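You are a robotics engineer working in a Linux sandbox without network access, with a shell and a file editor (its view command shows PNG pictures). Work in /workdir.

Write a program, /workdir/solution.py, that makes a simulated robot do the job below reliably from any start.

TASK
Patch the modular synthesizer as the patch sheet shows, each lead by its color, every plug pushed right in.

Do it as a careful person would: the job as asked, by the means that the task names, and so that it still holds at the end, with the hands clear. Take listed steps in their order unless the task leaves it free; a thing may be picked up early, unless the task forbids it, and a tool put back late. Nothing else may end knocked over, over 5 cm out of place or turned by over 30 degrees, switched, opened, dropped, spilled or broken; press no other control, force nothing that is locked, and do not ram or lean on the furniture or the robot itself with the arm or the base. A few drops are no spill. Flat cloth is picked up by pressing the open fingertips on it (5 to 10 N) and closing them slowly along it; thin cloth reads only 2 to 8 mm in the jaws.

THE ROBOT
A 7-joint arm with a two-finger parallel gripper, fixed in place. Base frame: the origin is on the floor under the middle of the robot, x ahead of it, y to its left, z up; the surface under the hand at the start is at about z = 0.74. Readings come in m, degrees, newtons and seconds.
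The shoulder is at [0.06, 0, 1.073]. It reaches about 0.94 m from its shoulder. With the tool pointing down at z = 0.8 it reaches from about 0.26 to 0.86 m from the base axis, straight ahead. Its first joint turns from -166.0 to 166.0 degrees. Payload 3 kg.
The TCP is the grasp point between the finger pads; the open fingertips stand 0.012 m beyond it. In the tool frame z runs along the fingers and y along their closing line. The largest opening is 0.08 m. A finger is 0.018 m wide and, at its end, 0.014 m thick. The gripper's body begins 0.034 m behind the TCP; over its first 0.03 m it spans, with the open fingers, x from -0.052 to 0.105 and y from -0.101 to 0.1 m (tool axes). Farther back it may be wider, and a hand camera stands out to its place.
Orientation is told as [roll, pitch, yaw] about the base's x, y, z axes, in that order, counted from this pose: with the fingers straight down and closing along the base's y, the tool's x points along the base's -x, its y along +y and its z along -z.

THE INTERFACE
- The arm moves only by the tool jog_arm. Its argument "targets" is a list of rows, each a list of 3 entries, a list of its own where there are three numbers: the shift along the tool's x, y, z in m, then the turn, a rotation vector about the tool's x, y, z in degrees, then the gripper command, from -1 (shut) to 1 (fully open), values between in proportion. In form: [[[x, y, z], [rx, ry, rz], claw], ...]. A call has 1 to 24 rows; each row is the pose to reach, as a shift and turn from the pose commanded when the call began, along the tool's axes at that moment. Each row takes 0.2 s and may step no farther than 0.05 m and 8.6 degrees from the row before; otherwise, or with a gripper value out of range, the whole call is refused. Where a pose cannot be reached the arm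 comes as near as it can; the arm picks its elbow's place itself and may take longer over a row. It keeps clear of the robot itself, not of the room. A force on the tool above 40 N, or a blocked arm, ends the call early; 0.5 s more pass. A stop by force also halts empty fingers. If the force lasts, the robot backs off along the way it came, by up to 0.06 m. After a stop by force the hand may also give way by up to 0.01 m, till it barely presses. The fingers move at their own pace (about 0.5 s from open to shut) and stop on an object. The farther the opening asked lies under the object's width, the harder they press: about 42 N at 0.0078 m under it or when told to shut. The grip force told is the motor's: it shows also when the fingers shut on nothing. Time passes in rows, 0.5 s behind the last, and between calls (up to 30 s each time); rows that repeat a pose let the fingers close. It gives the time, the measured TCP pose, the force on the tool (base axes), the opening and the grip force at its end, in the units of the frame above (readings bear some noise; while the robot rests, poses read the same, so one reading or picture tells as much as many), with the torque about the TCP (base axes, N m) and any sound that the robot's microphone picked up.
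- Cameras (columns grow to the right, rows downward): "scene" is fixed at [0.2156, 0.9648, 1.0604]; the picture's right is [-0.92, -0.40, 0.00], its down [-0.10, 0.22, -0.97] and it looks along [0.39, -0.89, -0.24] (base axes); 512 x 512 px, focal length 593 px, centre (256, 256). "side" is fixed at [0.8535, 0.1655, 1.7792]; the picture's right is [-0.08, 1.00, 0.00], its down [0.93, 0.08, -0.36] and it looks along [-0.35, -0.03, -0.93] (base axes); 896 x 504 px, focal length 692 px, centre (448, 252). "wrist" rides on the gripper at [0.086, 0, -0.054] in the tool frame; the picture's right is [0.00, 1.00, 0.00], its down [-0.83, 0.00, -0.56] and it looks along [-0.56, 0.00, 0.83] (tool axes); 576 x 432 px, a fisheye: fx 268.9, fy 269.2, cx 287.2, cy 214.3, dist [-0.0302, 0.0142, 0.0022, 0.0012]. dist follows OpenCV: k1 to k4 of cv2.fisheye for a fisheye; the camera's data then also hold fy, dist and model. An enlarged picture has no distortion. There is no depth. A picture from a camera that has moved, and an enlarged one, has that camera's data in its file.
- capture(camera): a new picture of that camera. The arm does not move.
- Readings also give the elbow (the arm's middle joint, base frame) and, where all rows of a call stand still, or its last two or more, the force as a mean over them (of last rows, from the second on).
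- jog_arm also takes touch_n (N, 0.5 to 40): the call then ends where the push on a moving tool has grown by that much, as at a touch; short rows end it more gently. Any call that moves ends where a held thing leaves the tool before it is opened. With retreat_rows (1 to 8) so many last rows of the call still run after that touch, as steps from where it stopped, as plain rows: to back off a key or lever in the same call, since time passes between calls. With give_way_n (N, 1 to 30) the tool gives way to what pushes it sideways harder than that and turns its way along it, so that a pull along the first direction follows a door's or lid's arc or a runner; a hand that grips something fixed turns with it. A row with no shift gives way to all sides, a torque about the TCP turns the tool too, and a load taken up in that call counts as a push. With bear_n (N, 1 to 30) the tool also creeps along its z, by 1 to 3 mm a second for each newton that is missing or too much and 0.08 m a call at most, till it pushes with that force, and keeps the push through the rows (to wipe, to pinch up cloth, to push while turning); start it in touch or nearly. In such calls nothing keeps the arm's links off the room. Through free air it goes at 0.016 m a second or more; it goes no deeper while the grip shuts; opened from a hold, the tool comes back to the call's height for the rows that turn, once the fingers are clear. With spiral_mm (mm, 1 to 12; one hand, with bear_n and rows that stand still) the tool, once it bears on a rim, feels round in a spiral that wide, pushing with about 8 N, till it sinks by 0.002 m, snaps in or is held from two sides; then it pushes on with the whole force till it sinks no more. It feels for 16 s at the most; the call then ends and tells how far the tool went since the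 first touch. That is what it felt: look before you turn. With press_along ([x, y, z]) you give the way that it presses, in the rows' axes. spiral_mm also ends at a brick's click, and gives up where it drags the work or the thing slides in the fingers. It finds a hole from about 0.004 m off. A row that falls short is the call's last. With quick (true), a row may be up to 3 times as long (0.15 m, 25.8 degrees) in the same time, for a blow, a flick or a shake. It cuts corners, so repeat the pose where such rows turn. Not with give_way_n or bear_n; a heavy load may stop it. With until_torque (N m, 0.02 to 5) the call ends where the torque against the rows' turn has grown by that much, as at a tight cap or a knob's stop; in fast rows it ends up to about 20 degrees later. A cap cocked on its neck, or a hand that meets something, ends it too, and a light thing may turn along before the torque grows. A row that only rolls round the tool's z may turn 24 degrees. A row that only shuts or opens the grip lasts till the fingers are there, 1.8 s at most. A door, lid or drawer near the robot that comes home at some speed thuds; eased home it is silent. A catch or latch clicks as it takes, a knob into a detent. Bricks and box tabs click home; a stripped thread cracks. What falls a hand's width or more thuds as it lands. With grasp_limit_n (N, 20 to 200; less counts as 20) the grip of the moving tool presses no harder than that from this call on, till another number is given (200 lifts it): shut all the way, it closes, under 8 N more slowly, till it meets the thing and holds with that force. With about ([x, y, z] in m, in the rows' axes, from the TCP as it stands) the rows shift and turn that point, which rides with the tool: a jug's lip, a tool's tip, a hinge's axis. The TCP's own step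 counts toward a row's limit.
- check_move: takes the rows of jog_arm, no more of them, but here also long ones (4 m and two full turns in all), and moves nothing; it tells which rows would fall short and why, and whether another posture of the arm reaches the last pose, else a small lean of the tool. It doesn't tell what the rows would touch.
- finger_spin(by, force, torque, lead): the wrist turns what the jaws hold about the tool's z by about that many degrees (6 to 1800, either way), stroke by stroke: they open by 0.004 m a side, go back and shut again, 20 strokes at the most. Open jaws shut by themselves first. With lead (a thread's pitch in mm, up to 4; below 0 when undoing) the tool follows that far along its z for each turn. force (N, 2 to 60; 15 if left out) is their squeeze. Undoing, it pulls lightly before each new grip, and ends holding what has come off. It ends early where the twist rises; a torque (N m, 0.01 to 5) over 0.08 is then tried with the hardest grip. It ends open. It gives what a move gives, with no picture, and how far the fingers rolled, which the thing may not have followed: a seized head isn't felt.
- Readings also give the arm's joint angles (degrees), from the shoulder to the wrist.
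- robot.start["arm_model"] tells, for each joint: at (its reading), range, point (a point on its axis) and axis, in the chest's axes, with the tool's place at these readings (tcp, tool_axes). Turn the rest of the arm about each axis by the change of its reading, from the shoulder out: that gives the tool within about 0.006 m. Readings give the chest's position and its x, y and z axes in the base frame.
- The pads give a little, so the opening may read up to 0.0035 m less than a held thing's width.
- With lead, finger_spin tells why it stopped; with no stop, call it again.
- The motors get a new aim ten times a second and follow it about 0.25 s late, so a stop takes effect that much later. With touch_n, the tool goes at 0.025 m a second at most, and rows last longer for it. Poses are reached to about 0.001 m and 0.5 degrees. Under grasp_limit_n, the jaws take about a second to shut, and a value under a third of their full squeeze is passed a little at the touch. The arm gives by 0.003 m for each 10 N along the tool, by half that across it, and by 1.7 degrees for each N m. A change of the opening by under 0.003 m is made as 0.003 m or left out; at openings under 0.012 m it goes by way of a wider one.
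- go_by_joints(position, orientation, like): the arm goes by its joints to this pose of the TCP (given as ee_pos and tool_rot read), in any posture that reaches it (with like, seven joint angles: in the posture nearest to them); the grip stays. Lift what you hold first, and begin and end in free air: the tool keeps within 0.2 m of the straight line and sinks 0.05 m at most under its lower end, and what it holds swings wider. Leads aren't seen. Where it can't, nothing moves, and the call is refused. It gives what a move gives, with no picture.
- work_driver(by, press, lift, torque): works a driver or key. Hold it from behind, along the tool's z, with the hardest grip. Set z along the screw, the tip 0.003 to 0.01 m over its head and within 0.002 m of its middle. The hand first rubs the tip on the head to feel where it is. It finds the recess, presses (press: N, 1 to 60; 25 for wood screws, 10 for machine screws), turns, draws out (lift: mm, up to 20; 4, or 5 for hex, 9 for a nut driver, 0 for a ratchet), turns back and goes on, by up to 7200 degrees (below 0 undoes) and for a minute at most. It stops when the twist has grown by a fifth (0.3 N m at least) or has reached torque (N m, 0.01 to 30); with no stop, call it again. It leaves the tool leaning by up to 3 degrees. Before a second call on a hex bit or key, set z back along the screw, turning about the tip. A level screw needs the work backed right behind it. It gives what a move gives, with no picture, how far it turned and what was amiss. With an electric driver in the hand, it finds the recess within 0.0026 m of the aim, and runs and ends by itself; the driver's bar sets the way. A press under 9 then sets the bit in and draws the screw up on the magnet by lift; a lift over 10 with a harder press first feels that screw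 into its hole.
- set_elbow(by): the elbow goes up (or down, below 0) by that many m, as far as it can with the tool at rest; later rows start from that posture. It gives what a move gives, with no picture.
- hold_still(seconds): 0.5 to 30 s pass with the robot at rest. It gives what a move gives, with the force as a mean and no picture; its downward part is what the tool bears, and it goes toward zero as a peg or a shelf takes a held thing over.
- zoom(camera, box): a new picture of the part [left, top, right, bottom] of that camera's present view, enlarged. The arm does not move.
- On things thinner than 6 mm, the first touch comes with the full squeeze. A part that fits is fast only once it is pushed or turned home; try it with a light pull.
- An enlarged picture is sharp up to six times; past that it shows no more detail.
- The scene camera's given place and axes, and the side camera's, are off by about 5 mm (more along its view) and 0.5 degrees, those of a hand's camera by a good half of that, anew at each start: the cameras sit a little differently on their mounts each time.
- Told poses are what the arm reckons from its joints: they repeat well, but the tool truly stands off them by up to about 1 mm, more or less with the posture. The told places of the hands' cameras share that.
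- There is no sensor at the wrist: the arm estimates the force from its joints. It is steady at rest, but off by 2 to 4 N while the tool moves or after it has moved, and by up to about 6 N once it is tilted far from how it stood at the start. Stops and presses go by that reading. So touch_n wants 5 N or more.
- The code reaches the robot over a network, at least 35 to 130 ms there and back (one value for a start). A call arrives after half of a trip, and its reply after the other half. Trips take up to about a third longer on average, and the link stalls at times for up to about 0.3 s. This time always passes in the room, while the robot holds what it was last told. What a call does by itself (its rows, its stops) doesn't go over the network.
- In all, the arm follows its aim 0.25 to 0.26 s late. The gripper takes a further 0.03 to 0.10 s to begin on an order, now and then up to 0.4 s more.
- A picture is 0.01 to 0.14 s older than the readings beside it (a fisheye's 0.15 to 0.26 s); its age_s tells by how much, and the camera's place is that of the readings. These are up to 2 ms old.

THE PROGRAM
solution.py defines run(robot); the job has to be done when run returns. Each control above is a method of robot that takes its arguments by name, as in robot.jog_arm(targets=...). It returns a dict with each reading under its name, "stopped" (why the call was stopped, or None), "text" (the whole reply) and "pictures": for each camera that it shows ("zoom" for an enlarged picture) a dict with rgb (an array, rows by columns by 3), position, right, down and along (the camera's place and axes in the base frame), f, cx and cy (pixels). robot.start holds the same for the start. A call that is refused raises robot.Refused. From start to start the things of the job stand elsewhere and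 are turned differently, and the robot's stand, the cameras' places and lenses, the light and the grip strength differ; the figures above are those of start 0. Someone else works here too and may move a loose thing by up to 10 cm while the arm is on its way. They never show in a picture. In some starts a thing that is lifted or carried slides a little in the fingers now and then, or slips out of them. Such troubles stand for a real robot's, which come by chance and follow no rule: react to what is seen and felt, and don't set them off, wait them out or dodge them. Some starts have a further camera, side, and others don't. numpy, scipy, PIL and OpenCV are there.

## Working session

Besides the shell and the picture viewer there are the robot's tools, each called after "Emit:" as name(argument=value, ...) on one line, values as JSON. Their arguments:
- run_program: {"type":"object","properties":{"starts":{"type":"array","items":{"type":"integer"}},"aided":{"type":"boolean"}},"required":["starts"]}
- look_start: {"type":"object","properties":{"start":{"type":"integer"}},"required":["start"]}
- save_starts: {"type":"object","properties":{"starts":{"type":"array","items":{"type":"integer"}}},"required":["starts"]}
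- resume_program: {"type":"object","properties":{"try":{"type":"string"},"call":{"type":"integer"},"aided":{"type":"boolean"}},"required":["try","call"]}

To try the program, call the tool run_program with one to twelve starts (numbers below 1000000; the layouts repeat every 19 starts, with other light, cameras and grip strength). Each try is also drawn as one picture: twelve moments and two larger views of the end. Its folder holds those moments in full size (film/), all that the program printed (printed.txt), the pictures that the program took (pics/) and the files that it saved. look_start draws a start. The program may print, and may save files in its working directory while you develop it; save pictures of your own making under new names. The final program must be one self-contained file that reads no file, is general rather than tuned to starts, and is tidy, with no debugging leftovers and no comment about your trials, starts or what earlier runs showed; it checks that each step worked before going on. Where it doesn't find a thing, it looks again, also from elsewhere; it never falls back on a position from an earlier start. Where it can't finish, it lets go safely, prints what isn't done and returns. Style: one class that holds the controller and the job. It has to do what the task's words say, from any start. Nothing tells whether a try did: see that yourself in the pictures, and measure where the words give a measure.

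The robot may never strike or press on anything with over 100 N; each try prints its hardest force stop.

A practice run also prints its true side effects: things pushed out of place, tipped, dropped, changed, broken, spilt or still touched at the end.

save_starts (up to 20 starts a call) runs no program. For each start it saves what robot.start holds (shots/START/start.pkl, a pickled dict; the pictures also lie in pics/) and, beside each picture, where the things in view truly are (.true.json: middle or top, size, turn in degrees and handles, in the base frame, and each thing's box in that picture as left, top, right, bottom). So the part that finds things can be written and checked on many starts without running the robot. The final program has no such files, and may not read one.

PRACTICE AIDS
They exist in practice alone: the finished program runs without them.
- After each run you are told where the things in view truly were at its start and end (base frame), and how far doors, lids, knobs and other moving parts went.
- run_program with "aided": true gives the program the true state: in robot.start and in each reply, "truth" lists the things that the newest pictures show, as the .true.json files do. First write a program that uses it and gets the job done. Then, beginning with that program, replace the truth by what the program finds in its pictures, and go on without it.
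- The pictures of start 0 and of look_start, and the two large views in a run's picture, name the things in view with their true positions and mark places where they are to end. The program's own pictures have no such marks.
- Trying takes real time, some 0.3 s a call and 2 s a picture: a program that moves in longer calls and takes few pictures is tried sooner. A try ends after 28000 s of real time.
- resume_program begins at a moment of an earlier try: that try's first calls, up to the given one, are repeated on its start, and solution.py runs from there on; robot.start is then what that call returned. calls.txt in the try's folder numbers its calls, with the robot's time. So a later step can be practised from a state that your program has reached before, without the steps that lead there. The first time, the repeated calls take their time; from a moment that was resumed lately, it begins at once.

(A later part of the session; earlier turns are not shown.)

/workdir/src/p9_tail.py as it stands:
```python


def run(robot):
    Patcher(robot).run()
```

```bash
cd /workdir; cat mk.sh; wc -l src/*.py; cat src/p0_head.py src/p1_arm.py
```

```text
#!/bin/bash
# mk.sh            -> clean solution;  mk.sh x.py -> solution with dev harness and x.py
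cd /workdir/src
cat p[0-8]_*.py | sed -e :a -e '/^\n*$/{$d;N;ba' -e '}' > ../main.py; cat p9_tail.py >> ../main.py
if [ $# -gt 0 ]; then cat ../main.py dev.py "$@" > ../solution.py; else cp ../main.py ../solution.py; fi
python3 -m py_compile ../solution.py
   70 src/dev.py
  164 src/p0_head.py
  161 src/p1_arm.py
   87 src/p2_cam.py
  236 src/p3_synth.py
  183 src/p4_plug.py
  132 src/p5_hand.py
  111 src/p6_insert.py
  108 src/p7_job.py
    4 src/p9_tail.py
    1 src/x0.py
   14 src/x1.py
   11 src/x2.py
   31 src/x3.py
   14 src/x4.py
 1327 total
"""Patches a modular synthesizer as its patch sheet shows.

Lengths are in metres and angles in radians. The panel frame has its origin in the middle of the
front panel, u toward the back of the case, v to its left and h up. A plug's pose is the middle
of its barrel's front face and the unit axis from there to the tail.
"""
import itertools

import cv2
import numpy as np
from scipy import ndimage
from scipy.optimize import least_squares, minimize
from scipy.spatial.transform import Rotation


class Patcher:
    """The controller and the job."""

    UP = np.array([0.0, 0.0, 1.0])
    TOOL_DOWN = np.diag([-1.0, 1.0, -1.0])
    TABLE_Z = 0.74

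    CASE_HALF = np.array([0.074, 0.205])
    CASE_HEIGHT = 0.047
    MODULE_WIDTH = 0.076
    JACKS = {
        "SEQUENCER PITCH": (0.0, 0.171), "SEQUENCER CLOCK": (-0.04, 0.171),
        "SEQUENCER GATE": (-0.04, 0.133), "OSCILLATOR PITCH": (0.0, 0.095),
        "OSCILLATOR RAMP": (0.0, 0.057), "OSCILLATOR PULSE": (-0.04, 0.057),
        "ENVELOPE GATE": (-0.04, 0.019), "ENVELOPE OUT": (-0.04, -0.019),
        "FILTER IN": (0.0, -0.057), "FILTER CUTOFF": (-0.04, -0.057),
        "FILTER OUT": (0.0, -0.095), "AMPLIFIER IN": (0.0, -0.133),
        "AMPLIFIER LEVEL": (-0.04, -0.133), "AMPLIFIER OUT": (-0.04, -0.171),
    }

    HUES = {"red": 2, "yellow": 46, "green": 129, "blue": 224, "purple": 269}

    DIAGRAM_SCALE = 1.05
    DIAGRAM_HEIGHT = 0.13
    SHEET_LEAN = np.radians(30)
    SHEET_BOX = ((-0.2, -0.215, -0.1), (0.105, 0.215, 0.0))

    # A plug's outline as (distance behind the barrel's front face, radius).
    PROFILE = np.array([(s, 6.0) for s in (1.5, 3, 4.5, 6, 10, 14, 18, 21, 23)]
                       + [(25, 5.55), (26, 5.1), (27, 4.65), (29.5, 3.43), (31.5, 3.21), (33.5, 2.99),
                          (35.5, 2.77)]) / 1000
    BARREL = 0.006
    PIN = 0.014
    TAIL = 0.037
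    HOLD = 0.017    # how far behind the front face the pads take the barrel
    OVER = 0.065    # how high over a grasp the hand takes its last look
    HANG = 0.31     # how high a plug has to be held for the rest of its lead to hang free
    GAP = 0.023     # the opening with which the fingers pass a plug

    # Points on the hull of the hand and wrist, without the fingers, in the tool frame.
    HAND = np.array(
        [(x, y, z) for x, z in ((-0.02, -0.034), (0.02, -0.034), (-0.024, -0.06), (0.024, -0.06),
                                (-0.03, -0.09), (0.03, -0.09)) for y in np.linspace(-0.1, 0.1, 11)]
        + [(x, y, z) for x, z in ((-0.052, -0.043), (-0.052, -0.066), (-0.052, -0.09), (0.05, -0.065),
                                  (0.074, -0.062), (0.098, -0.046), (0.111, -0.066))
           for y in (-0.017, 0.0, 0.017)]
        + [(r * np.cos(a), r * np.sin(a), z) for r, z in ((0.044, -0.107), (0.055, -0.15), (0.06, -0.21))
           for a in np.arange(8) * np.pi / 4])
    MAST = np.array([-0.16, 0.17])

    class Trouble(Exception):
        """A step that did not work."""

    def __init__(self, robot):
        self.robot = robot
        self.state = robot.start
        self.opening = robot.start["opening"]
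        self.lens = robot.start["pictures"]["wrist"]
        self.mount = np.zeros(6)    # error of the wrist camera's place and axes, in its own axes
        self.white = np.ones(3)     # the colour of grey things in the wrist camera
        self.case = None            # x, y, z and heading of the panel frame
        self.sheet = None           # origin and axes of the diagram on the sheet
        self.edge = None            # outward normal and offset of the table's front edge
        self.table_z = self.TABLE_Z
        self.seated = {}            # jack name -> colour of the plug in it
        self.last_seen = {}         # colour -> where its loose plugs lay
        self.free = set()           # the colours of the leads that are not caught under the case
        self.pulled = set()         # the colours of the caught leads that have had one pull
        self.trail = []             # the poses and postures through which the held plug has come

        model = robot.start["arm_model"]
        chest = np.array(robot.start["chest axes"]).T
        origin = np.array(robot.start["chest position"])
        self.joint_zero = np.radians(model["at"])
        self.joint_range = np.radians(model["range"])
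        self.joint_points = np.array(model["point"]) @ chest.T + origin
        self.joint_axes = self.unit(np.array(model["axis"]) @ chest.T)
        self.tool_zero = (chest @ model["tcp"] + origin, chest @ np.array(model["tool_axes"]).T)
        self.seeds = np.random.default_rng(0).uniform(*self.joint_range.T, (200, 7))
        self.seeds[:, 1:3] = self.seeds[:, 1:3] * 0.5 + (0.5, 0)

    # ------------------------------------------------------------------ geometry

    @staticmethod
    def unit(vectors):
        return vectors / np.maximum(np.linalg.norm(vectors, axis=-1, keepdims=True), 1e-12)

    @staticmethod
    def level(heading):
        """The level unit vector with that heading."""
        return np.array([np.cos(heading), np.sin(heading), 0.0])

    @classmethod
    def attitude(cls, heading, pitch=0.0, roll=0.0):
        """Tool axes; a positive pitch leans the wrist toward the heading, away from the camera."""
        return Rotation.from_euler("xyz", [roll, pitch, heading]).as_matrix() @ cls.TOOL_DOWN

    @staticmethod
    def between(first, last, step, turn):
        """Evenly spaced poses after the first one, up to the last."""
        shift = last[0] - first[0]
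        spin = Rotation.from_matrix(first[1].T @ last[1]).as_rotvec()
        count = int(np.ceil(max(np.linalg.norm(shift) / step, np.linalg.norm(spin) / turn, 1e-6)))
        return [(first[0] + shift * k / count, first[1] @ Rotation.from_rotvec(spin * k / count).as_matrix())
                for k in range(1, count + 1)]

    def panel_axes(self, case=None):
        heading = (self.case if case is None else case)[3]
        return np.array([self.level(heading), self.level(heading + np.pi / 2), self.UP])

    def from_panel(self, u, v, h=0.0, case=None):
        case = self.case if case is None else case
        return case[:3] + np.stack(np.broadcast_arrays(u, v, h), -1) @ self.panel_axes(case)

    def to_panel(self, points):
        return (points - self.case[:3]) @ self.panel_axes().T

    @staticmethod
    def box_distance(points, low, high):
        outside = np.maximum(np.subtract(low, points), np.subtract(points, high))
        return np.linalg.norm(np.maximum(outside, 0), axis=-1) + np.minimum(outside.max(-1), 0)

    def case_distance(self, points):
        """Level distance of points from the case."""
        return self.box_distance(self.to_panel(points)[..., :2], -self.CASE_HALF, self.CASE_HALF)

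    def clearance(self, points):
        """Distance of points from the case, its knobs, the seated plugs and the sheet."""
        if self.case is None:
            return points[..., 2] - (self.TABLE_Z + 0.2)
        local = self.to_panel(points)
        boxes = [((*-self.CASE_HALF, -1), (*self.CASE_HALF, 0.003)), ((0.025, -0.19, -1), (0.045, 0.19, 0.014))]
        for u, v in map(self.JACKS.get, self.seated):
            boxes.append(((u - 0.005, v - 0.005, -1), (u + 0.005, v + 0.005, 0.04)))
        gaps = [self.box_distance(local, *box) for box in boxes]
        if self.sheet is None:
            gaps.append(self.box_distance(local, (0.15, -0.4, -1), (1, 0.4, 0.25)))
        else:
            gaps.append(self.box_distance((points - self.sheet[0]) @ self.sheet[1].T, *self.SHEET_BOX))
        return np.min(gaps, axis=0)

    def hand_clearance(self, position, axes):
        """Least distance of the hand from the things; the fingertips alone may be at the table."""
        fingers = [(x, side * (self.GAP / 2 + width), z) for x in (-0.009, 0.009) for side in (-1, 1)
                   for width, z in ((0.014, 0.012), (0.019, -0.015))]
        points = np.asarray(position)[..., None, :] + np.r_[self.HAND, fingers] @ np.swapaxes(axes, -1, -2)
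        over_table = points[..., :len(self.HAND), 2].min(-1) - self.table_z
        return np.minimum(self.clearance(points).min(-1), over_table)

    # ------------------------------------------------------------------ arm postures

    def forward(self, joints):
        """Tool position and axes, and each joint's point and axis, for rows of joint angles."""
        turn = np.tile(np.eye(3), (len(joints), 1, 1))
        shift = np.zeros((len(joints), 3))
        points, axes = [], []
        for point, axis, angle in zip(self.joint_points, self.joint_axes, (joints - self.joint_zero).T):
            points.append(turn @ point + shift)
            axes.append(turn @ axis)
            skew = np.cross(np.eye(3), axis)
            angle = angle[:, None, None]
            turn = turn @ (np.eye(3) + np.sin(angle) * skew + (1 - np.cos(angle)) * (skew @ skew))
            shift = points[-1] - turn @ point
        return turn @ self.tool_zero[0] + shift, turn @ self.tool_zero[1], np.stack(points, 1), np.stack(axes, 1)

    def tool_pose(self, joints):
        position, axes, _, _ = self.forward(joints[None])
        return position[0], axes[0]

    def joint_room(self, joints):
        return np.minimum(joints - self.joint_range[:, 0], self.joint_range[:, 1] - joints)

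    def inverse(self, joints, pose, rounds):
        """Postures near the given ones that reach a pose, and how far each is from its limits."""
        for _ in range(rounds):
            position, axes, points, lines = self.forward(joints)
            spin = Rotation.from_matrix(pose[1] @ axes.transpose(0, 2, 1)).as_rotvec()
            error = np.c_[pose[0] - position, 0.3 * spin]
            if np.abs(error).max() < 1e-4:
                break
            jacobian = np.concatenate([np.cross(lines, position[:, None] - points), 0.3 * lines], 2)
            weighted = jacobian * np.clip(self.joint_room(joints) / 0.6, 0.05, 1)[..., None]
            gram = jacobian.transpose(0, 2, 1) @ weighted + 5e-5 * np.eye(6)
            step = (weighted @ np.linalg.solve(gram, error[..., None]))[..., 0]
            step /= np.maximum(1, np.abs(step).max(1, keepdims=True) / 0.5)
            joints = np.clip(joints + step, *self.joint_range.T)
        reached = np.linalg.norm(error, axis=1) < 0.002
        return joints, np.where(reached, np.minimum(self.joint_room(joints).min(1), self.arm_room(joints)), -1)

    def arm_room(self, joints):
        """How well the arm keeps off its own mast and column and off the table; 0 is too near."""
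        position, _, points, _ = self.forward(joints)
        shoulder, elbow, wrist, flange = (points[:, k] for k in (0, 3, 4, 6))
        links = np.stack([(shoulder + elbow) / 2, elbow, 0.7 * elbow + 0.3 * wrist, 0.3 * elbow + 0.7 * wrist], 1)
        hand = np.stack([wrist, flange, position], 1)
        mast = np.linalg.norm(np.concatenate([links, hand], 1)[..., :2] - self.MAST, axis=2).min(1)
        column = np.linalg.norm(hand[..., :2] - shoulder[:, None, :2], axis=2).min(1)
        return 6 * np.min([mast - 0.12, column - 0.15, elbow[:, 2] - 0.97, wrist[:, 2] - self.table_z - 0.11], 0)

    def plan(self, poses, from_here=False):
        """Joint angles for a run of poses, and their least room; None where the arm cannot do it."""
        joints = self.joints[None] if from_here else np.r_[[self.joints], self.seeds]
        course, room, last = [], np.inf, self.pose if from_here else None
        for pose in poses:
            for part in self.between(last, pose, 0.06, 0.3) if last else [pose]:
                joints, free = self.inverse(joints, part, 8 if last else 30)
                room = np.minimum(room, free)
                keep = room > 0.03
                if not keep.any():
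                    return None, 0.0
                joints, room, course = joints[keep], room[keep], [rows[keep] for rows in course]
            course.append(joints)
            last = pose
        twist = np.maximum(np.abs(course)[..., 2].max(0) - 1.2, 0)
        change = np.linalg.norm(course[0] - self.joints, axis=1)
        best = np.argmax(np.minimum(room, 0.35) - 0.04 * change - 0.4 * twist)
        return [rows[best] for rows in course], room[best]

    # ------------------------------------------------------------------ moving

    @property
    def joints(self):
        return np.radians(self.state["joint angles"])

    @property
    def pose(self):
        turn = Rotation.from_euler("xyz", self.state["tool_rot"], degrees=True).as_matrix()
        return np.array(self.state["ee_pos"]), turn @ self.TOOL_DOWN

    def jog(self, position=None, axes=None, step=0.03, rest=0, **options):
        """Moves in a straight line; tells whether the move ran to its end."""
        here = self.pose
        goal = (here[0] if position is None else position, here[1] if axes is None else axes)
        claw = float(np.clip(self.opening / 0.04 - 1, -1, 1))
        rows = [[((p - here[0]) @ here[1]).tolist(), Rotation.from_matrix(here[1].T @ r).as_rotvec(True).tolist(),
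                 claw] for p, r in self.between(here, goal, step, 0.13)]
        rows += rows[-1:] * rest
        self.state = self.robot.jog_arm(targets=rows[:24], **options)
        if self.state["stopped"]:
            return False
        return len(rows) <= 24 or self.jog(*goal, step=step, rest=min(rest, 2), **options)

    def set_opening(self, opening):
        self.opening = opening
        self.jog(rest=2)

    def swing(self, pose, joints):
        """One move by joints."""
        angles = Rotation.from_matrix(pose[1] @ self.TOOL_DOWN).as_euler("xyz", degrees=True)
        self.state = self.robot.go_by_joints(position=pose[0].tolist(), orientation=angles.tolist(),
                                             like=np.degrees(joints).tolist())
        if self.state["stopped"] or np.linalg.norm(self.pose[0] - pose[0]) > 0.01:
            raise self.Trouble(f"a move fell short: {self.state['stopped']}")

    def way_is_clear(self, postures):
        """Whether moves by joints through these postures keep off the things and the robot."""
        way = np.concatenate([np.linspace(a, b, 20) for a, b in zip(postures, postures[1:])])
        position, axes, points, _ = self.forward(way)
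        gap = self.hand_clearance(position, axes)
        leeway = np.minimum(np.linalg.norm(position - position[0], axis=1),
                            np.linalg.norm(position - position[-1], axis=1))
        over_table = position[:, 2] - self.table_z
        return bool(np.all(gap > np.minimum(min(gap[0], gap[-1]) - 0.003 + 0.3 * leeway, 0.05))
                    and np.all(over_table > np.minimum(min(over_table[[0, -1]]) - 0.003, 0.1))
                    and self.clearance(points[:, 4:]).min() > 0.06 and points[:, 4:, 2].max() < 1.42
                    and self.arm_room(way).min() > min(0, self.arm_room(way[:1])[0]) - 0.1)

    def raised(self, joints, height):
        """The posture that has the tool straight above its place, at least that high over the table."""
        position, axes = self.tool_pose(joints)
        if position[2] > self.table_z + height - 0.01:
            return joints
        joints, room = self.inverse(joints[None], (np.r_[position[:2], self.table_z + height], axes), 15)
        return joints[0] if room[0] > -0.5 else None

    def travel(self, pose, joints):
        """Takes the empty hand to a pose and posture, over the things that are in the way."""
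        bearing = np.arctan2(*(self.pose[0] + pose[0])[1::-1])
        homes = [np.array([turn, -0.1, 0, 2.3, 0, 0.95, roll]) for turn in (bearing, (self.joints[0] + joints[0]) / 2)
                 for roll in ((self.joints[6] + joints[6]) / 2, 0)]
        for via, height in itertools.product([[]] + [[home] for home in homes], (0.0, 0.17, 0.25, 0.33)):
            stops = [self.joints, self.raised(self.joints, height), *via, self.raised(joints, height), joints]
            if any(stop is None for stop in stops) or not self.way_is_clear(stops):
                continue
            try:
                for first, last in zip(stops, stops[1:]):
                    parts = int(np.ceil(np.abs(last - first).max() / 1.3 - 0.01))
                    for part in np.linspace(first, last, parts + 1)[1:]:
                        self.swing(pose if np.allclose(part, joints) else self.tool_pose(part), part)
                return
            except self.robot.Refused:
                continue
        raise self.Trouble("there was no clear way for the arm")

    def glide(self, pose, joints):
        """One short move by joints or, where that is refused, in a straight line."""
        try:
            self.swing(pose, joints)
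        except self.robot.Refused:
            if not self.jog(*pose) or np.linalg.norm(self.pose[0] - pose[0]) > 0.01:
                raise self.Trouble("the arm could not follow the way") from None

    def carry(self, poses, course):
        """Takes the held plug through planned poses, as long as its lead stays slack."""
        for pose, joints in zip(poses, course):
            self.trail.append((self.pose, self.joints))
            self.glide(pose, joints)
            if np.linalg.norm(self.state["wrist_force"]) > 16:
                raise self.Trouble("a lead caught on something")
```

```bash
cd /workdir; cat src/p2_cam.py src/p3_synth.py
```

```text
    # ------------------------------------------------------------------ pictures

    def camera_frame(self, picture, mount=None):
        """The wrist camera's place and axes for a picture, corrected for the error of its mount."""
        mount = self.mount if mount is None else mount
        axes = np.array([picture["right"], picture["down"], picture["along"]]).T
        return picture["position"] + axes @ mount[:3], axes @ Rotation.from_rotvec(mount[3:]).as_matrix()

    def project(self, picture, points, mount=None):
        place, axes = self.camera_frame(picture, mount)
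        x, y, z = np.moveaxis((points - place) @ axes, -1, 0)
        if picture.get("model") == "fisheye":
            radius = np.maximum(np.hypot(x, y), 1e-9)
            angle = np.minimum(np.arctan2(radius, z), 1.6)
            scale = angle * np.polyval([*picture["dist"][::-1], 1], angle ** 2) / radius
        else:
            scale = 1 / np.maximum(z, 1e-3)
        return np.stack([picture["cx"] + picture["f"] * x * scale,
                         picture["cy"] + picture.get("fy", picture["f"]) * y * scale], -1)

    def in_view(self, picture, points, border=0):
        """Which points lie inside a picture and short of the gripper's body."""
        place, axes = self.camera_frame(picture)
        ray = self.unit((points - place) @ axes)
        pixels = self.project(picture, points)
        size = np.array(picture["rgb"].shape[1::-1])
        return (((pixels >= border) & (pixels < size - 1 - border)).all(-1)
                & (ray[..., 2] > 0.5) & (ray[..., 1] < 0.55 * ray[..., 2]))

    def rectify(self, picture, points):
        """The colours that a picture shows at a grid of points."""
        pixels = self.project(picture, points).astype(np.float32)
        return cv2.remap(picture["rgb"], pixels[..., 0], pixels[..., 1], cv2.INTER_LINEAR,
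                         borderMode=cv2.BORDER_REPLICATE)

    @staticmethod
    def brightness(rgb):
        return cv2.cvtColor(rgb, cv2.COLOR_RGB2GRAY).astype(np.float32)

    def tint(self, rgb, colour):
        """How strongly each pixel has a lead's colour, and which pixels clearly have it."""
        balanced = cv2.GaussianBlur((rgb / self.white).astype(np.float32), (0, 0), 0.8)
        red, green, blue = np.moveaxis(balanced, -1, 0)
        chroma = (red - (green + blue) / 2 + 0.866j * (green - blue)) * np.exp(-1j * np.radians(self.HUES[colour]))
        clear = (np.abs(np.angle(chroma)) < 0.22) & (chroma.real > 0.22 * balanced.max(-1) + 4)
        return chroma.real.astype(np.float32), clear

    def colour_mask(self, rgb, colour, blur=4):
        """The pixels of that colour, cut off where it has faded to half."""
        strength, clear = self.tint(rgb, colour)
        nearby = ndimage.maximum_filter(strength * clear, 2 * blur + 1)
        mask = ndimage.binary_dilation(clear) & (strength > 0.5 * nearby)
        return mask | ndimage.binary_erosion(clear, iterations=blur)

    def settle(self):
        self.state = self.robot.hold_still(seconds=0.6)

    def capture(self):
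        return self.robot.capture(camera="wrist")["pictures"]["wrist"]

    def zoom(self, points):
        """An enlarged wrist picture of those points."""
        position, axes = self.pose
        told = self.robot.start
        start = Rotation.from_euler("xyz", told["tool_rot"], degrees=True).as_matrix() @ self.TOOL_DOWN
        pixels = self.project(self.lens, (points - position) @ axes @ start.T + told["ee_pos"])
        size = np.array(self.lens["rgb"].shape[1::-1])
        half = np.clip(np.ptp(pixels, axis=0).max() / 2, 48, 200)
        middle = np.clip((pixels.min(0) + pixels.max(0)) / 2, half, size - half)
        box = np.r_[middle - half, middle + half].round().astype(int)
        return self.robot.zoom(camera="wrist", box=box.tolist())["pictures"]["zoom"]

    def look_at(self, target, distance, heading, pitch):
        """Aims the wrist camera at a point, as nearly from that side as the arm can."""
        for turn, lean, farther in ((0, 0, 0), (0, -0.25, 0), (0, 0.25, 0), (0.4, 0, 0), (-0.4, 0, 0),
                                    (0, -0.25, 0.08), (0, 0.25, 0.08), (0, -0.5, 0.08), (0, 0.5, 0.08)):
            axes = self.attitude(heading + turn, pitch + lean)
            camera = np.array([0.086, 0, -0.054]) + (distance + farther) * np.array([-0.56, 0, 0.83])
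            pose = (target - axes @ camera, axes)
            if self.hand_clearance(*pose) > 0.05:
                course, room = self.plan([pose])
                if room > 0.08:
                    self.travel(pose, course[0])
                    self.settle()
                    return
        raise self.Trouble("no place to look from")

    # ------------------------------------------------------------------ the synthesizer

    def stripes(self, u, v):
        """The panel's pattern of light and dark modules, and where it holds."""
        light = ((np.abs(u) < 0.064) & (np.abs(v) < 0.19) & (np.round(v / self.MODULE_WIDTH) % 2 == 0)
                 & (np.hypot(u - 0.037, v % (self.MODULE_WIDTH / 2) - 0.019) > 0.011))
        return light.astype(np.float32), (np.abs(u) < 0.07) & (np.abs(v) < 0.204)

    def guess_case(self, picture):
        """The panel frame that best fits the pattern of modules in a wide picture."""
        cell = 0.007
        x, y = np.meshgrid(np.arange(-0.6, 1.2, cell), np.arange(-1.1, 1.1, cell), indexing="ij")
        points = np.stack([x, y, np.full_like(x, self.table_z + self.CASE_HEIGHT)], -1)
        seen = self.in_view(picture, points)
        shade = np.log(self.brightness(self.rectify(picture, points)) + 8)
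        shade = cv2.GaussianBlur(np.where(seen, shade - np.median(shade[seen]), 0).astype(np.float32), (0, 0), 0.7)
        dx, dy = np.mgrid[-31:32, -31:32] * cell
        bearing, radius = np.arctan2(y, x), np.hypot(x, y)
        best = (-1, None)
        for heading in np.radians(np.arange(-180, 180, 5)):
            c, s = np.cos(heading), np.sin(heading)
            light, inside = self.stripes(dx * c + dy * s, dy * c - dx * s)
            pattern = np.where(inside, light - light[inside].mean(), 0).astype(np.float32)
            window, count = inside.astype(np.float32), inside.sum()
            spread = cv2.filter2D(shade * shade, -1, window) - cv2.filter2D(shade, -1, window) ** 2 / count
            score = cv2.filter2D(shade, -1, pattern / np.linalg.norm(pattern)) / np.sqrt(spread + 0.05 * count)
            score *= (np.cos(bearing - heading) > 0.1) & (radius > 0.3) & (radius < 1.0)
            at = np.unravel_index(score.argmax(), score.shape)
            if score[at] > best[0]:
                best = (score[at], np.r_[points[at], heading])
        return best

    def sight_jacks(self, picture, reach):
        """The free jacks that a picture shows near their expected places, with their (u, v) in it."""
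        cell, half = 0.0003, 24
        radius = np.hypot(*np.mgrid[-half:half + 1, -half:half + 1]) * cell
        span = half + int(reach / cell)
        du, dv = np.mgrid[-span:span + 1, -span:span + 1] * cell
        found = {}
        for name, (u, v) in self.JACKS.items():
            if name in self.seated or not self.in_view(picture, self.from_panel(u, v), 20):
                continue
            ground = 135 if round(v / self.MODULE_WIDTH) % 2 == 0 else 30
            pattern = np.select([radius < 0.0024, radius < 0.0053], [25, 85], ground).astype(np.float32)
            patch = self.brightness(self.rectify(picture, self.from_panel(u + du, v + dv)))
            score = cv2.matchTemplate(patch, cv2.GaussianBlur(pattern, (0, 0), 1.5), cv2.TM_CCOEFF_NORMED)
            i, j = np.unravel_index(score.argmax(), score.shape)
            if score[i, j] > 0.72 and 0 < min(i, j) and max(i, j) < len(score) - 1:
                peaks = [(a - c) / (2 * (a - 2 * b + c)) for a, b, c in (score[i - 1:i + 2, j], score[i, j - 1:j + 2])]
                found[name] = (u, v) + (np.array([i, j]) + peaks + half - span) * cell
        return found

    def fit_panel(self, views, with_mount=False):
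        """Fits the panel frame, and the camera's mount, to sighted jacks; tells how many agree."""
        views = [(picture, np.array([self.JACKS[name] for name in found]),
                  self.project(picture, self.from_panel(*np.transpose(list(found.values())))))
                 for picture, found in views if found]
        if sum(len(spots) for _, spots, _ in views) < 3:
            return 0
        first = np.r_[self.case, self.mount]
        spread = np.array([0.05, 0.05, 0.003 if self.edge is None else 0.001, 0.2] + [0.004] * 6)
        free = 10 if with_mount else 4

        def unpack(change):
            return np.split(first + np.r_[change, np.zeros(10 - free)] * spread, [4])

        def misses(change):
            case, mount = unpack(change)
            gaps = []
            for picture, spots, pixels in views:
                jacks = self.from_panel(*spots.T, case=case)
                size = np.linalg.norm(jacks - picture["position"], axis=1, keepdims=True) / picture["f"]
                gaps.append((self.project(picture, jacks, mount) - pixels) * size)
            return np.concatenate(gaps)

        change = np.zeros(free)
        for scale in (10, 2):
            change = least_squares(lambda c: np.r_[misses(c).ravel() / 0.0003, c], change,
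                                   loss="cauchy", f_scale=scale).x
        agree = int((np.linalg.norm(misses(change), axis=1) < 0.0015).sum())
        if agree >= 3:
            self.case, self.mount = unpack(change)
        return agree

    def confirm_case(self, picture):
        """Refines the panel frame on the jacks in a picture; tells whether enough of them agree."""
        before = self.case
        for reach in (0.016, 0.004):
            agree = self.fit_panel([(picture, self.sight_jacks(picture, reach))])
        free = [spot for name, spot in self.JACKS.items() if name not in self.seated]
        if agree < max(3, 0.4 * self.in_view(picture, self.from_panel(*np.transpose(free)), 20).sum()):
            self.case = before
            return False
        return True

    def find_case(self):
        """Finds the synthesizer, looking round the table until its jacks confirm it."""
        bearing = np.arctan2(*self.pose[0][1::-1])
        for turn in (None, 0.0, -0.6, 0.6, -1.2, 1.2):
            if turn is not None:
                self.case = None
                self.look_at(0.62 * self.level(bearing + turn) + self.TABLE_Z * self.UP, 0.55, bearing + turn, 0)
            picture = self.capture()
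            score, guess = self.guess_case(picture)
            if score < 0.35:
                continue
            self.case = guess
            self.look_at(self.from_panel(0, 0), 0.33, guess[3], 0.1)
            picture = self.capture()
            self.case = self.guess_case(picture)[1]
            if self.confirm_case(picture):
                return
        raise self.Trouble("the synthesizer was not found")

    def check_case(self):
        """Makes sure that the synthesizer stands where it did, or finds it again."""
        self.set_opening(0.08)
        self.look_at(self.from_panel(0, 0), 0.3, self.case[3], 0.15)
        picture = self.capture()
        errors = [np.linalg.norm(spot - self.JACKS[name]) for name, spot in self.sight_jacks(picture, 0.004).items()]
        if sum(error < 0.0015 for error in errors) < max(2, 0.6 * len(errors)) and not self.confirm_case(picture):
            self.find_case()

    def calibrate(self):
        """Measures the camera's mount and the panel frame from several sides."""
        views, wide = [], []
        for v, distance, turn, pitch in ((0.0, 0.30, 0.0, 0.3), (0.08, 0.22, 0.7, 0.2),
                                         (-0.08, 0.22, -0.7, 0.2), (0.0, 0.3, 0.0, -0.25)):
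            self.look_at(self.from_panel(-0.03, v), distance, self.case[3] + turn, pitch)
            wide.append(self.capture())
            for side in (-0.09, 0.09):
                picture = self.zoom(self.from_panel(-0.02, side + np.array([-0.1, 0.1])))
                views.append((picture, self.sight_jacks(picture, 0.008)))
        if self.fit_panel(views, with_mount=True) < 20:
            raise self.Trouble("the camera could not be calibrated on the jacks")
        self.table_z = self.case[2] - self.CASE_HEIGHT
        self.study_table(wide)

    def study_table(self, pictures):
        """Takes the white balance from the table top and finds its front edge."""
        cell = 0.002
        u, v = np.meshgrid(np.arange(-0.55, -0.085, cell), np.arange(-0.4, 0.4, cell), indexing="ij")
        points = self.from_panel(u, v, -self.CASE_HEIGHT)
        tops = [self.rectify(picture, points) for picture in pictures]
        self.white = np.median(np.array(tops)[:, (u > -0.15) & (np.abs(v) < 0.2)], axis=(0, 1))
        self.white /= self.white.mean()
        steps = []
        for picture, top in zip(pictures, tops):
            step = np.abs(ndimage.gaussian_filter(np.log(self.brightness(top) + 8), (1, 3), order=(1, 0)))
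            steps.append(np.where(self.in_view(picture, points, 3), np.minimum(step, 0.02), np.nan))
        steps = np.sort(steps, axis=0)
        step = np.where(np.isnan(steps[1]), 0, steps[0])    # only lines at table height agree between views
        slopes, offsets = np.arange(-0.7, 0.7, 0.01), np.arange(-0.45, -0.14, cell)
        rows = (offsets[:, None, None] + slopes[:, None] * v[0, ::4] - u[0, 0]) / cell
        columns = np.broadcast_to(np.arange(0, v.shape[1], 4), rows.shape)
        score = ndimage.map_coordinates(step, [rows, columns], order=1).mean(-1)
        i, j = np.unravel_index(score.argmax(), score.shape)
        normal = self.unit(np.array([-1, slopes[j], 0])) @ self.panel_axes()
        self.edge = (normal, normal @ self.from_panel(offsets[i], 0))

    def from_edge(self, points):
        """How far points lie inside the table's front edge."""
        return self.edge[1] - points @ self.edge[0]

    # ------------------------------------------------------------------ the patch sheet

    def sheet_frame(self, u, v, h, turn):
        back, left = self.level(self.case[3] + turn), self.level(self.case[3] + turn + np.pi / 2)
        up = back * np.sin(self.SHEET_LEAN) + self.UP * np.cos(self.SHEET_LEAN)
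        return self.from_panel(u, v, h), np.array([up, left, np.cross(up, left)])

    def sheet_view(self, picture, frame, grid):
        """The colours at a grid of panel places (u, v) in the diagram."""
        return self.rectify(picture, frame[0] + self.DIAGRAM_SCALE * np.stack(grid, -1) @ frame[1][:2])

    def find_sheet(self, picture):
        """The frame of the diagram: the one in which it shows the panel's two dark modules."""
        def pattern(u, v):
            dark = (np.abs(u) < 0.064) & (np.abs(np.abs(v) - self.MODULE_WIDTH) < self.MODULE_WIDTH / 2)
            dots = np.min([np.hypot(u - a, v - b) for a, b in self.JACKS.values()], axis=0) < 0.006
            return cv2.GaussianBlur(np.where(dots, 0.5, 1 - dark).astype(np.float32), (0, 0), 0.7)

        def match(place, grid, model):
            seen = self.brightness(self.sheet_view(picture, self.sheet_frame(*place), grid))
            return cv2.matchTemplate(seen, model, cv2.TM_CCOEFF_NORMED)

        cell, tries = 0.004, []
        model, wide = pattern(*np.mgrid[-19:20, -40:41] * cell), np.mgrid[-25:26, -105:106] * cell
        for u in np.arange(0.15, 0.45, 0.03):
            for turn in np.arange(-0.6, 0.61, 0.15):
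                _, score, _, (j, i) = cv2.minMaxLoc(match((u, 0, self.DIAGRAM_HEIGHT, turn), wide, model))
                origin, axes = self.sheet_frame(u, 0, self.DIAGRAM_HEIGHT, turn)
                middle = origin + self.DIAGRAM_SCALE * cell * np.array([i - 6, j - 65]) @ axes[:2]
                tries.append((score, *self.to_panel(middle), turn))
        grid = np.mgrid[-38:36, -92:93] * cell / 2
        model, simplex = pattern(*grid), np.r_[np.zeros((1, 4)), np.diag([0.01, 0.005, 0.005, 0.08])]
        fits = [minimize(lambda place: -float(match(place, grid, model)[0, 0]), first, method="Nelder-Mead",
                         options={"initial_simplex": first + simplex, "xatol": 3e-4})
                for _, *first in sorted(tries)[-3:]]
        best = min(fits, key=lambda fit: fit.fun)
        return self.sheet_frame(*best.x) if best.fun < -0.7 else None

    def read_diagram(self, picture, frame):
        """For each colour, the jacks that carry a dot of it."""
        du, dv = np.mgrid[-14:15, -14:15] * 0.001
        patch = {}
        for name, (u, v) in self.JACKS.items():
            seen = self.sheet_view(picture, frame, (u + du, v + dv))
            for colour in self.HUES:
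                if ndimage.distance_transform_edt(self.tint(seen, colour)[1])[7:-7, 7:-7].max() > 4.2:
                    patch.setdefault(colour, []).append(name)
        return patch

    def read_sheet(self):
        """The patch as {colour: two jacks}, once two looks at the sheet agree on it."""
        readings = []
        for v, distance, pitch in ((0.03, 0.52, -0.45), (None, 0.42, -0.4), (-0.15, 0.55, -0.4),
                                   (0.2, 0.55, -0.4), (None, 0.5, -0.2), (None, 0.6, -0.3)):
            known = v is None and self.sheet is not None
            middle = self.sheet[0] if known else self.from_panel(0.26, v or 0, self.DIAGRAM_HEIGHT)
            try:
                self.look_at(middle - 0.04 * self.UP, distance, self.case[3], pitch)
            except self.Trouble:
                continue
            picture = self.zoom(middle + np.outer((-1, 1), self.panel_axes()[1]) * (0.24 if known else 0.36))
            frame = self.find_sheet(picture)
            if frame is None:
                continue
            self.sheet = frame
            patch = self.read_diagram(picture, frame)
            if patch and all(len(jacks) == 2 for jacks in patch.values()):
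                if patch in readings:
                    return patch
                readings.append(patch)
        raise self.Trouble("the patch sheet could not be read")
```

```bash
cd /workdir; cat src/p4_plug.py
```

```text
    # ------------------------------------------------------------------ seeing plugs

    def outline(self, front, axis, eye):
        """Points on the outline of a plug's coloured body as it is seen from the eye."""
        sight = eye - front
        toward = self.unit(sight - (sight @ axis) * axis)
        side = np.cross(axis, toward)
        along, radius = self.PROFILE.T[..., None]
        lean = radius / (sight @ toward)
        middle = front + along * axis + radius * lean * toward
        angle = np.radians([20, 35, 50, 62, 118, 130, 145, 160])[:, None]
        rim = front + 0.005 * (np.cos(angle) * side + np.sin(angle) * toward * np.sign(sight @ axis))
        return np.r_[middle + radius * side, middle - radius * side, rim]

    def outside(self, picture, colour, points):
        """How far points are seen outside the patches of a colour, and the size of a pixel there."""
        if colour not in picture:
            mask = self.colour_mask(picture["rgb"], colour)
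            depth = ndimage.distance_transform_edt(~mask) - ndimage.distance_transform_edt(mask)
            picture[colour] = cv2.GaussianBlur((depth - 0.5 * np.sign(depth)).astype(np.float32), (0, 0), 1)
        size = (points - picture["position"]) @ picture["along"] / picture["f"]
        pixels = np.moveaxis(self.project(picture, points), -1, 0)[::-1]
        return ndimage.map_coordinates(picture[colour], pixels, order=1, mode="nearest") * size, size

    def fit_plug(self, pictures, colour, guess, spread, side=None):
        """Fits a plug's pose to its outlines; also tells the share of the outline that agrees.

        spread is how far the guess may be off: along the axis, sideways, in the third direction,
        and in angle toward these two.
        """
        front, axis = guess
        side = self.unit(np.cross(self.UP, axis) if side is None else side - (side @ axis) * axis)
        frame = np.array([axis, side, np.cross(axis, side)])
        eyes = [self.camera_frame(picture)[0] for picture in pictures]

        def pose(change):
            change = change[:5] * spread
            turned = self.unit(axis + change[3:] @ frame[1:])
            return front + change[:3] @ frame + self.HOLD * (axis - turned), turned

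        def misses(change):
            gaps = [self.outside(picture, colour, self.outline(*pose(change), eye))
                    for picture, eye in zip(pictures, eyes)]
            return np.concatenate([gap - 0.5 * change[5] * size for gap, size in gaps])

        def costs(change, scale):
            gaps = misses(change)
            return np.r_[np.sign(gaps) * np.sqrt(np.log1p((gaps / scale) ** 2)) / 0.7, change]

        grain = 0.00005 + 0.7 * max(self.outside(picture, colour, front[None])[1][0] for picture in pictures)
        change = np.zeros(6)
        for scale in (0.002, 0.0007, 1.5 * grain):
            change = least_squares(costs, change, args=(scale,), method="lm", diff_step=1e-4, max_nfev=200).x
        return pose(change), float(np.mean(np.abs(misses(change)) < min(0.0002 + 2 * grain, 0.0008)))

    def top_view(self, picture, middle, half, cell=0.001):
        """A grid of points at the height of lying plugs, their colours, and which of them are in view."""
        x, y = np.mgrid[-half:half:cell, -half:half:cell]
        points = np.stack([middle[0] + x, middle[1] + y, np.full_like(x, self.table_z + self.BARREL)], -1)
        return points, self.rectify(picture, points), self.in_view(picture, points, 2)

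    def at_height(self, picture, points, z):
        """Where the lines of sight to points pass that height."""
        eye = self.camera_frame(picture)[0]
        return eye + (points - eye) * (eye[2] - z) / (eye[2] - points[..., 2:])

    @staticmethod
    def long_axis(points):
        """The middle of a cloud of points and the direction in which it is longest."""
        return points.mean(0), np.linalg.svd(points - points.mean(0), full_matrices=False)[2][0]

    def seated_plugs(self, colour):
        """Points along the seated plugs of a colour."""
        return [self.from_panel(*self.JACKS[jack], h) for jack, held in self.seated.items() if held == colour
                for h in (0.005, 0.015, 0.025)]

    def plug_spots(self, picture, colour, middle):
        """The middles of the thick patches of a colour that may be loose plugs."""
        points, rgb, seen = self.top_view(picture, middle, 0.3)
        depth = ndimage.distance_transform_edt(self.colour_mask(rgb, colour, 2) & seen)
        labels, _ = ndimage.label(depth > 3.7)
        spots = []
        for label, window in enumerate(ndimage.find_objects(labels), 1):
            inside = labels[window] == label
            core = points[window][inside]
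            if not (15 < len(core) < 1500 and 4.5 < depth[window][inside].max() < 14):
                continue
            centre = core.mean(0)
            u, v, _ = self.to_panel(centre)
            if self.from_edge(centre) > -0.03 and u < 0.22 and abs(v) < 0.65 and not any(
                    np.linalg.norm(self.at_height(picture, centre, plug[2]) - plug) < 0.009
                    for plug in self.seated_plugs(colour)):
                spots.append(centre)
        return spots

    def zoom_plug(self, centre):
        return self.zoom(centre + 0.04 * np.r_[np.eye(3), -np.eye(3)])

    def fit_either_way(self, pictures, colour, centre, axis):
        fits = [self.fit_plug(pictures, colour, (centre - 0.013 * way, way), (0.005, 0.005, 0.005, 0.4, 0.4))
                for way in (axis, -axis)]
        return max(fits, key=lambda fit: fit[1])

    def measure_plug(self, picture, colour, centre):
        """The plug that a thick patch shows, however it lies, found by looking from two more sides."""
        aim = self.at_height(picture, centre, self.table_z + 0.025)
        pictures = [picture]
        for turn in (0.7, -0.7):
            self.look_at(aim, 0.24, self.case[3] + turn, 0.05)
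            pictures.append(self.zoom(aim + 0.05 * np.r_[np.eye(3), -np.eye(3)]))
        x, y, z = np.mgrid[-0.021:0.021:0.0015, -0.021:0.021:0.0015, 0.002:0.1:0.0015]
        points = self.at_height(picture, centre, self.table_z + z[..., None]) + np.stack([x, y, 0 * z], -1)
        gaps = np.sort([self.outside(view, colour, points)[0] for view in pictures], axis=0)
        loose = np.min([np.linalg.norm(points - p, axis=-1) for p in self.seated_plugs(colour)] or [1], 0) > 0.012
        fits = [(None, 0.0)]
        for gap in gaps[-1], gaps[-2]:      # one of the views may be hidden
            labels, count = ndimage.label((gap < -0.0037) & loose)
            for label in range(1, count + 1):
                core = points[labels == label]
                views = [view for view in pictures if self.outside(view, colour, core)[0].mean() < -0.002]
                if len(core) > 20 and len(views) > 1 and np.hypot(x, y)[labels == label].min() < 0.005:
                    fits.append(self.fit_either_way(views, colour, *self.long_axis(core)))
            plug, share = max(fits, key=lambda fit: fit[1])
            if share > 0.7:
                return plug
        return None

    def crowded(self, picture, plug):
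        """Whether other plugs or cables take up the room for the fingers beside a plug."""
        front, axis = plug
        along, across = np.mgrid[-11:12, -27:28] * 0.001
        side = self.unit(np.cross(self.UP, axis))
        rgb = self.rectify(picture, front + (self.HOLD + along)[..., None] * axis + across[..., None] * side)
        taken = np.any([self.colour_mask(rgb, colour, 2) for colour in self.HUES], axis=0)
        return max(taken[across > 0.0095].mean(), taken[across < -0.0095].mean())

    def find_plugs(self, colour, count):
        """One or more loose plugs of a colour, how crowded each is, and a wide picture of them."""
        views = [(self.from_panel(u, v, -self.CASE_HEIGHT), pitch) for u, v, pitch in (
            (-0.12, 0, 0.2), (-0.05, -0.33, 0.3), (-0.05, 0.33, 0.3), (-0.08, -0.12, -0.1), (-0.08, 0.12, -0.1),
            (0.05, -0.45, 0.3), (0.05, 0.45, 0.3), (0.07, 0, 0.55))]
        if colour in self.last_seen:
            views.insert(0, (self.last_seen[colour] + 0.02 * self.panel_axes()[0], 0.25))
        for place, pitch in views:
            plugs, crowding = [], []
            try:
                self.look_at(place, 0.32, self.case[3], pitch)
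                wide = self.capture()
                spots = sorted(self.plug_spots(wide, colour, place), key=lambda spot: np.linalg.norm(spot - place))
                for spot, picture in [(spot, self.zoom_plug(spot)) for spot in spots[:count + 1]]:
                    plug = len(plugs) < count and self.measure_plug(picture, colour, spot)
                    if plug and all(np.linalg.norm(self.middle(plug) - self.middle(p)) > 0.01 for p in plugs):
                        plugs.append(plug)
                        crowding.append(self.crowded(picture, plug))
            except self.Trouble:
                pass
            if plugs:
                self.last_seen[colour] = np.mean([self.middle(plug) for plug in plugs], axis=0)
                return plugs, crowding, wide
        raise self.Trouble("no loose plug was found")

    def caught_at(self, picture, colour):
        """Where a lead runs up to the case, and the way out from there; None if it lies clear of it."""
        points, rgb, seen = self.top_view(picture, self.case, 0.33, 0.0015)
        mask = self.colour_mask(rgb, colour, 2) & seen
        gap = np.minimum(self.case_distance(points), self.case_distance(self.at_height(picture, points, self.case[2])))
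        labels, _ = ndimage.label(mask & (gap > 0), np.ones((3, 3)))
        touching = (np.bincount(labels.ravel())[labels] > 60) & (labels > 0) & (gap < 0.003)
        touching &= self.to_panel(points)[..., 0] < 0.12
        if not touching.any():
            return None
        u, v, _ = self.to_panel(points[touching]).T
        beside = np.abs(v) - self.CASE_HALF[1] > np.abs(u) - self.CASE_HALF[0]
        outward = np.where(beside[:, None], np.c_[np.full(len(v), -0.4), np.sign(v)], (-1, 0))
        return points[touching].mean(0), self.unit(np.r_[self.unit(outward).mean(0), 0]) @ self.panel_axes()

    def stands_in(self, picture, colour, jack):
        """How far a plug of that colour stands proud of a jack, or None if none is seen in it."""
        spot = self.from_panel(*self.JACKS[jack])
        side = np.cross(self.UP, spot - picture["position"])
        (front, _), share = self.fit_plug([picture], colour, (spot, self.UP), (0.004, 0.001, 0.0003, 0.01, 0.005), side)
        return front[2] - spot[2] if share > 0.5 else None
```

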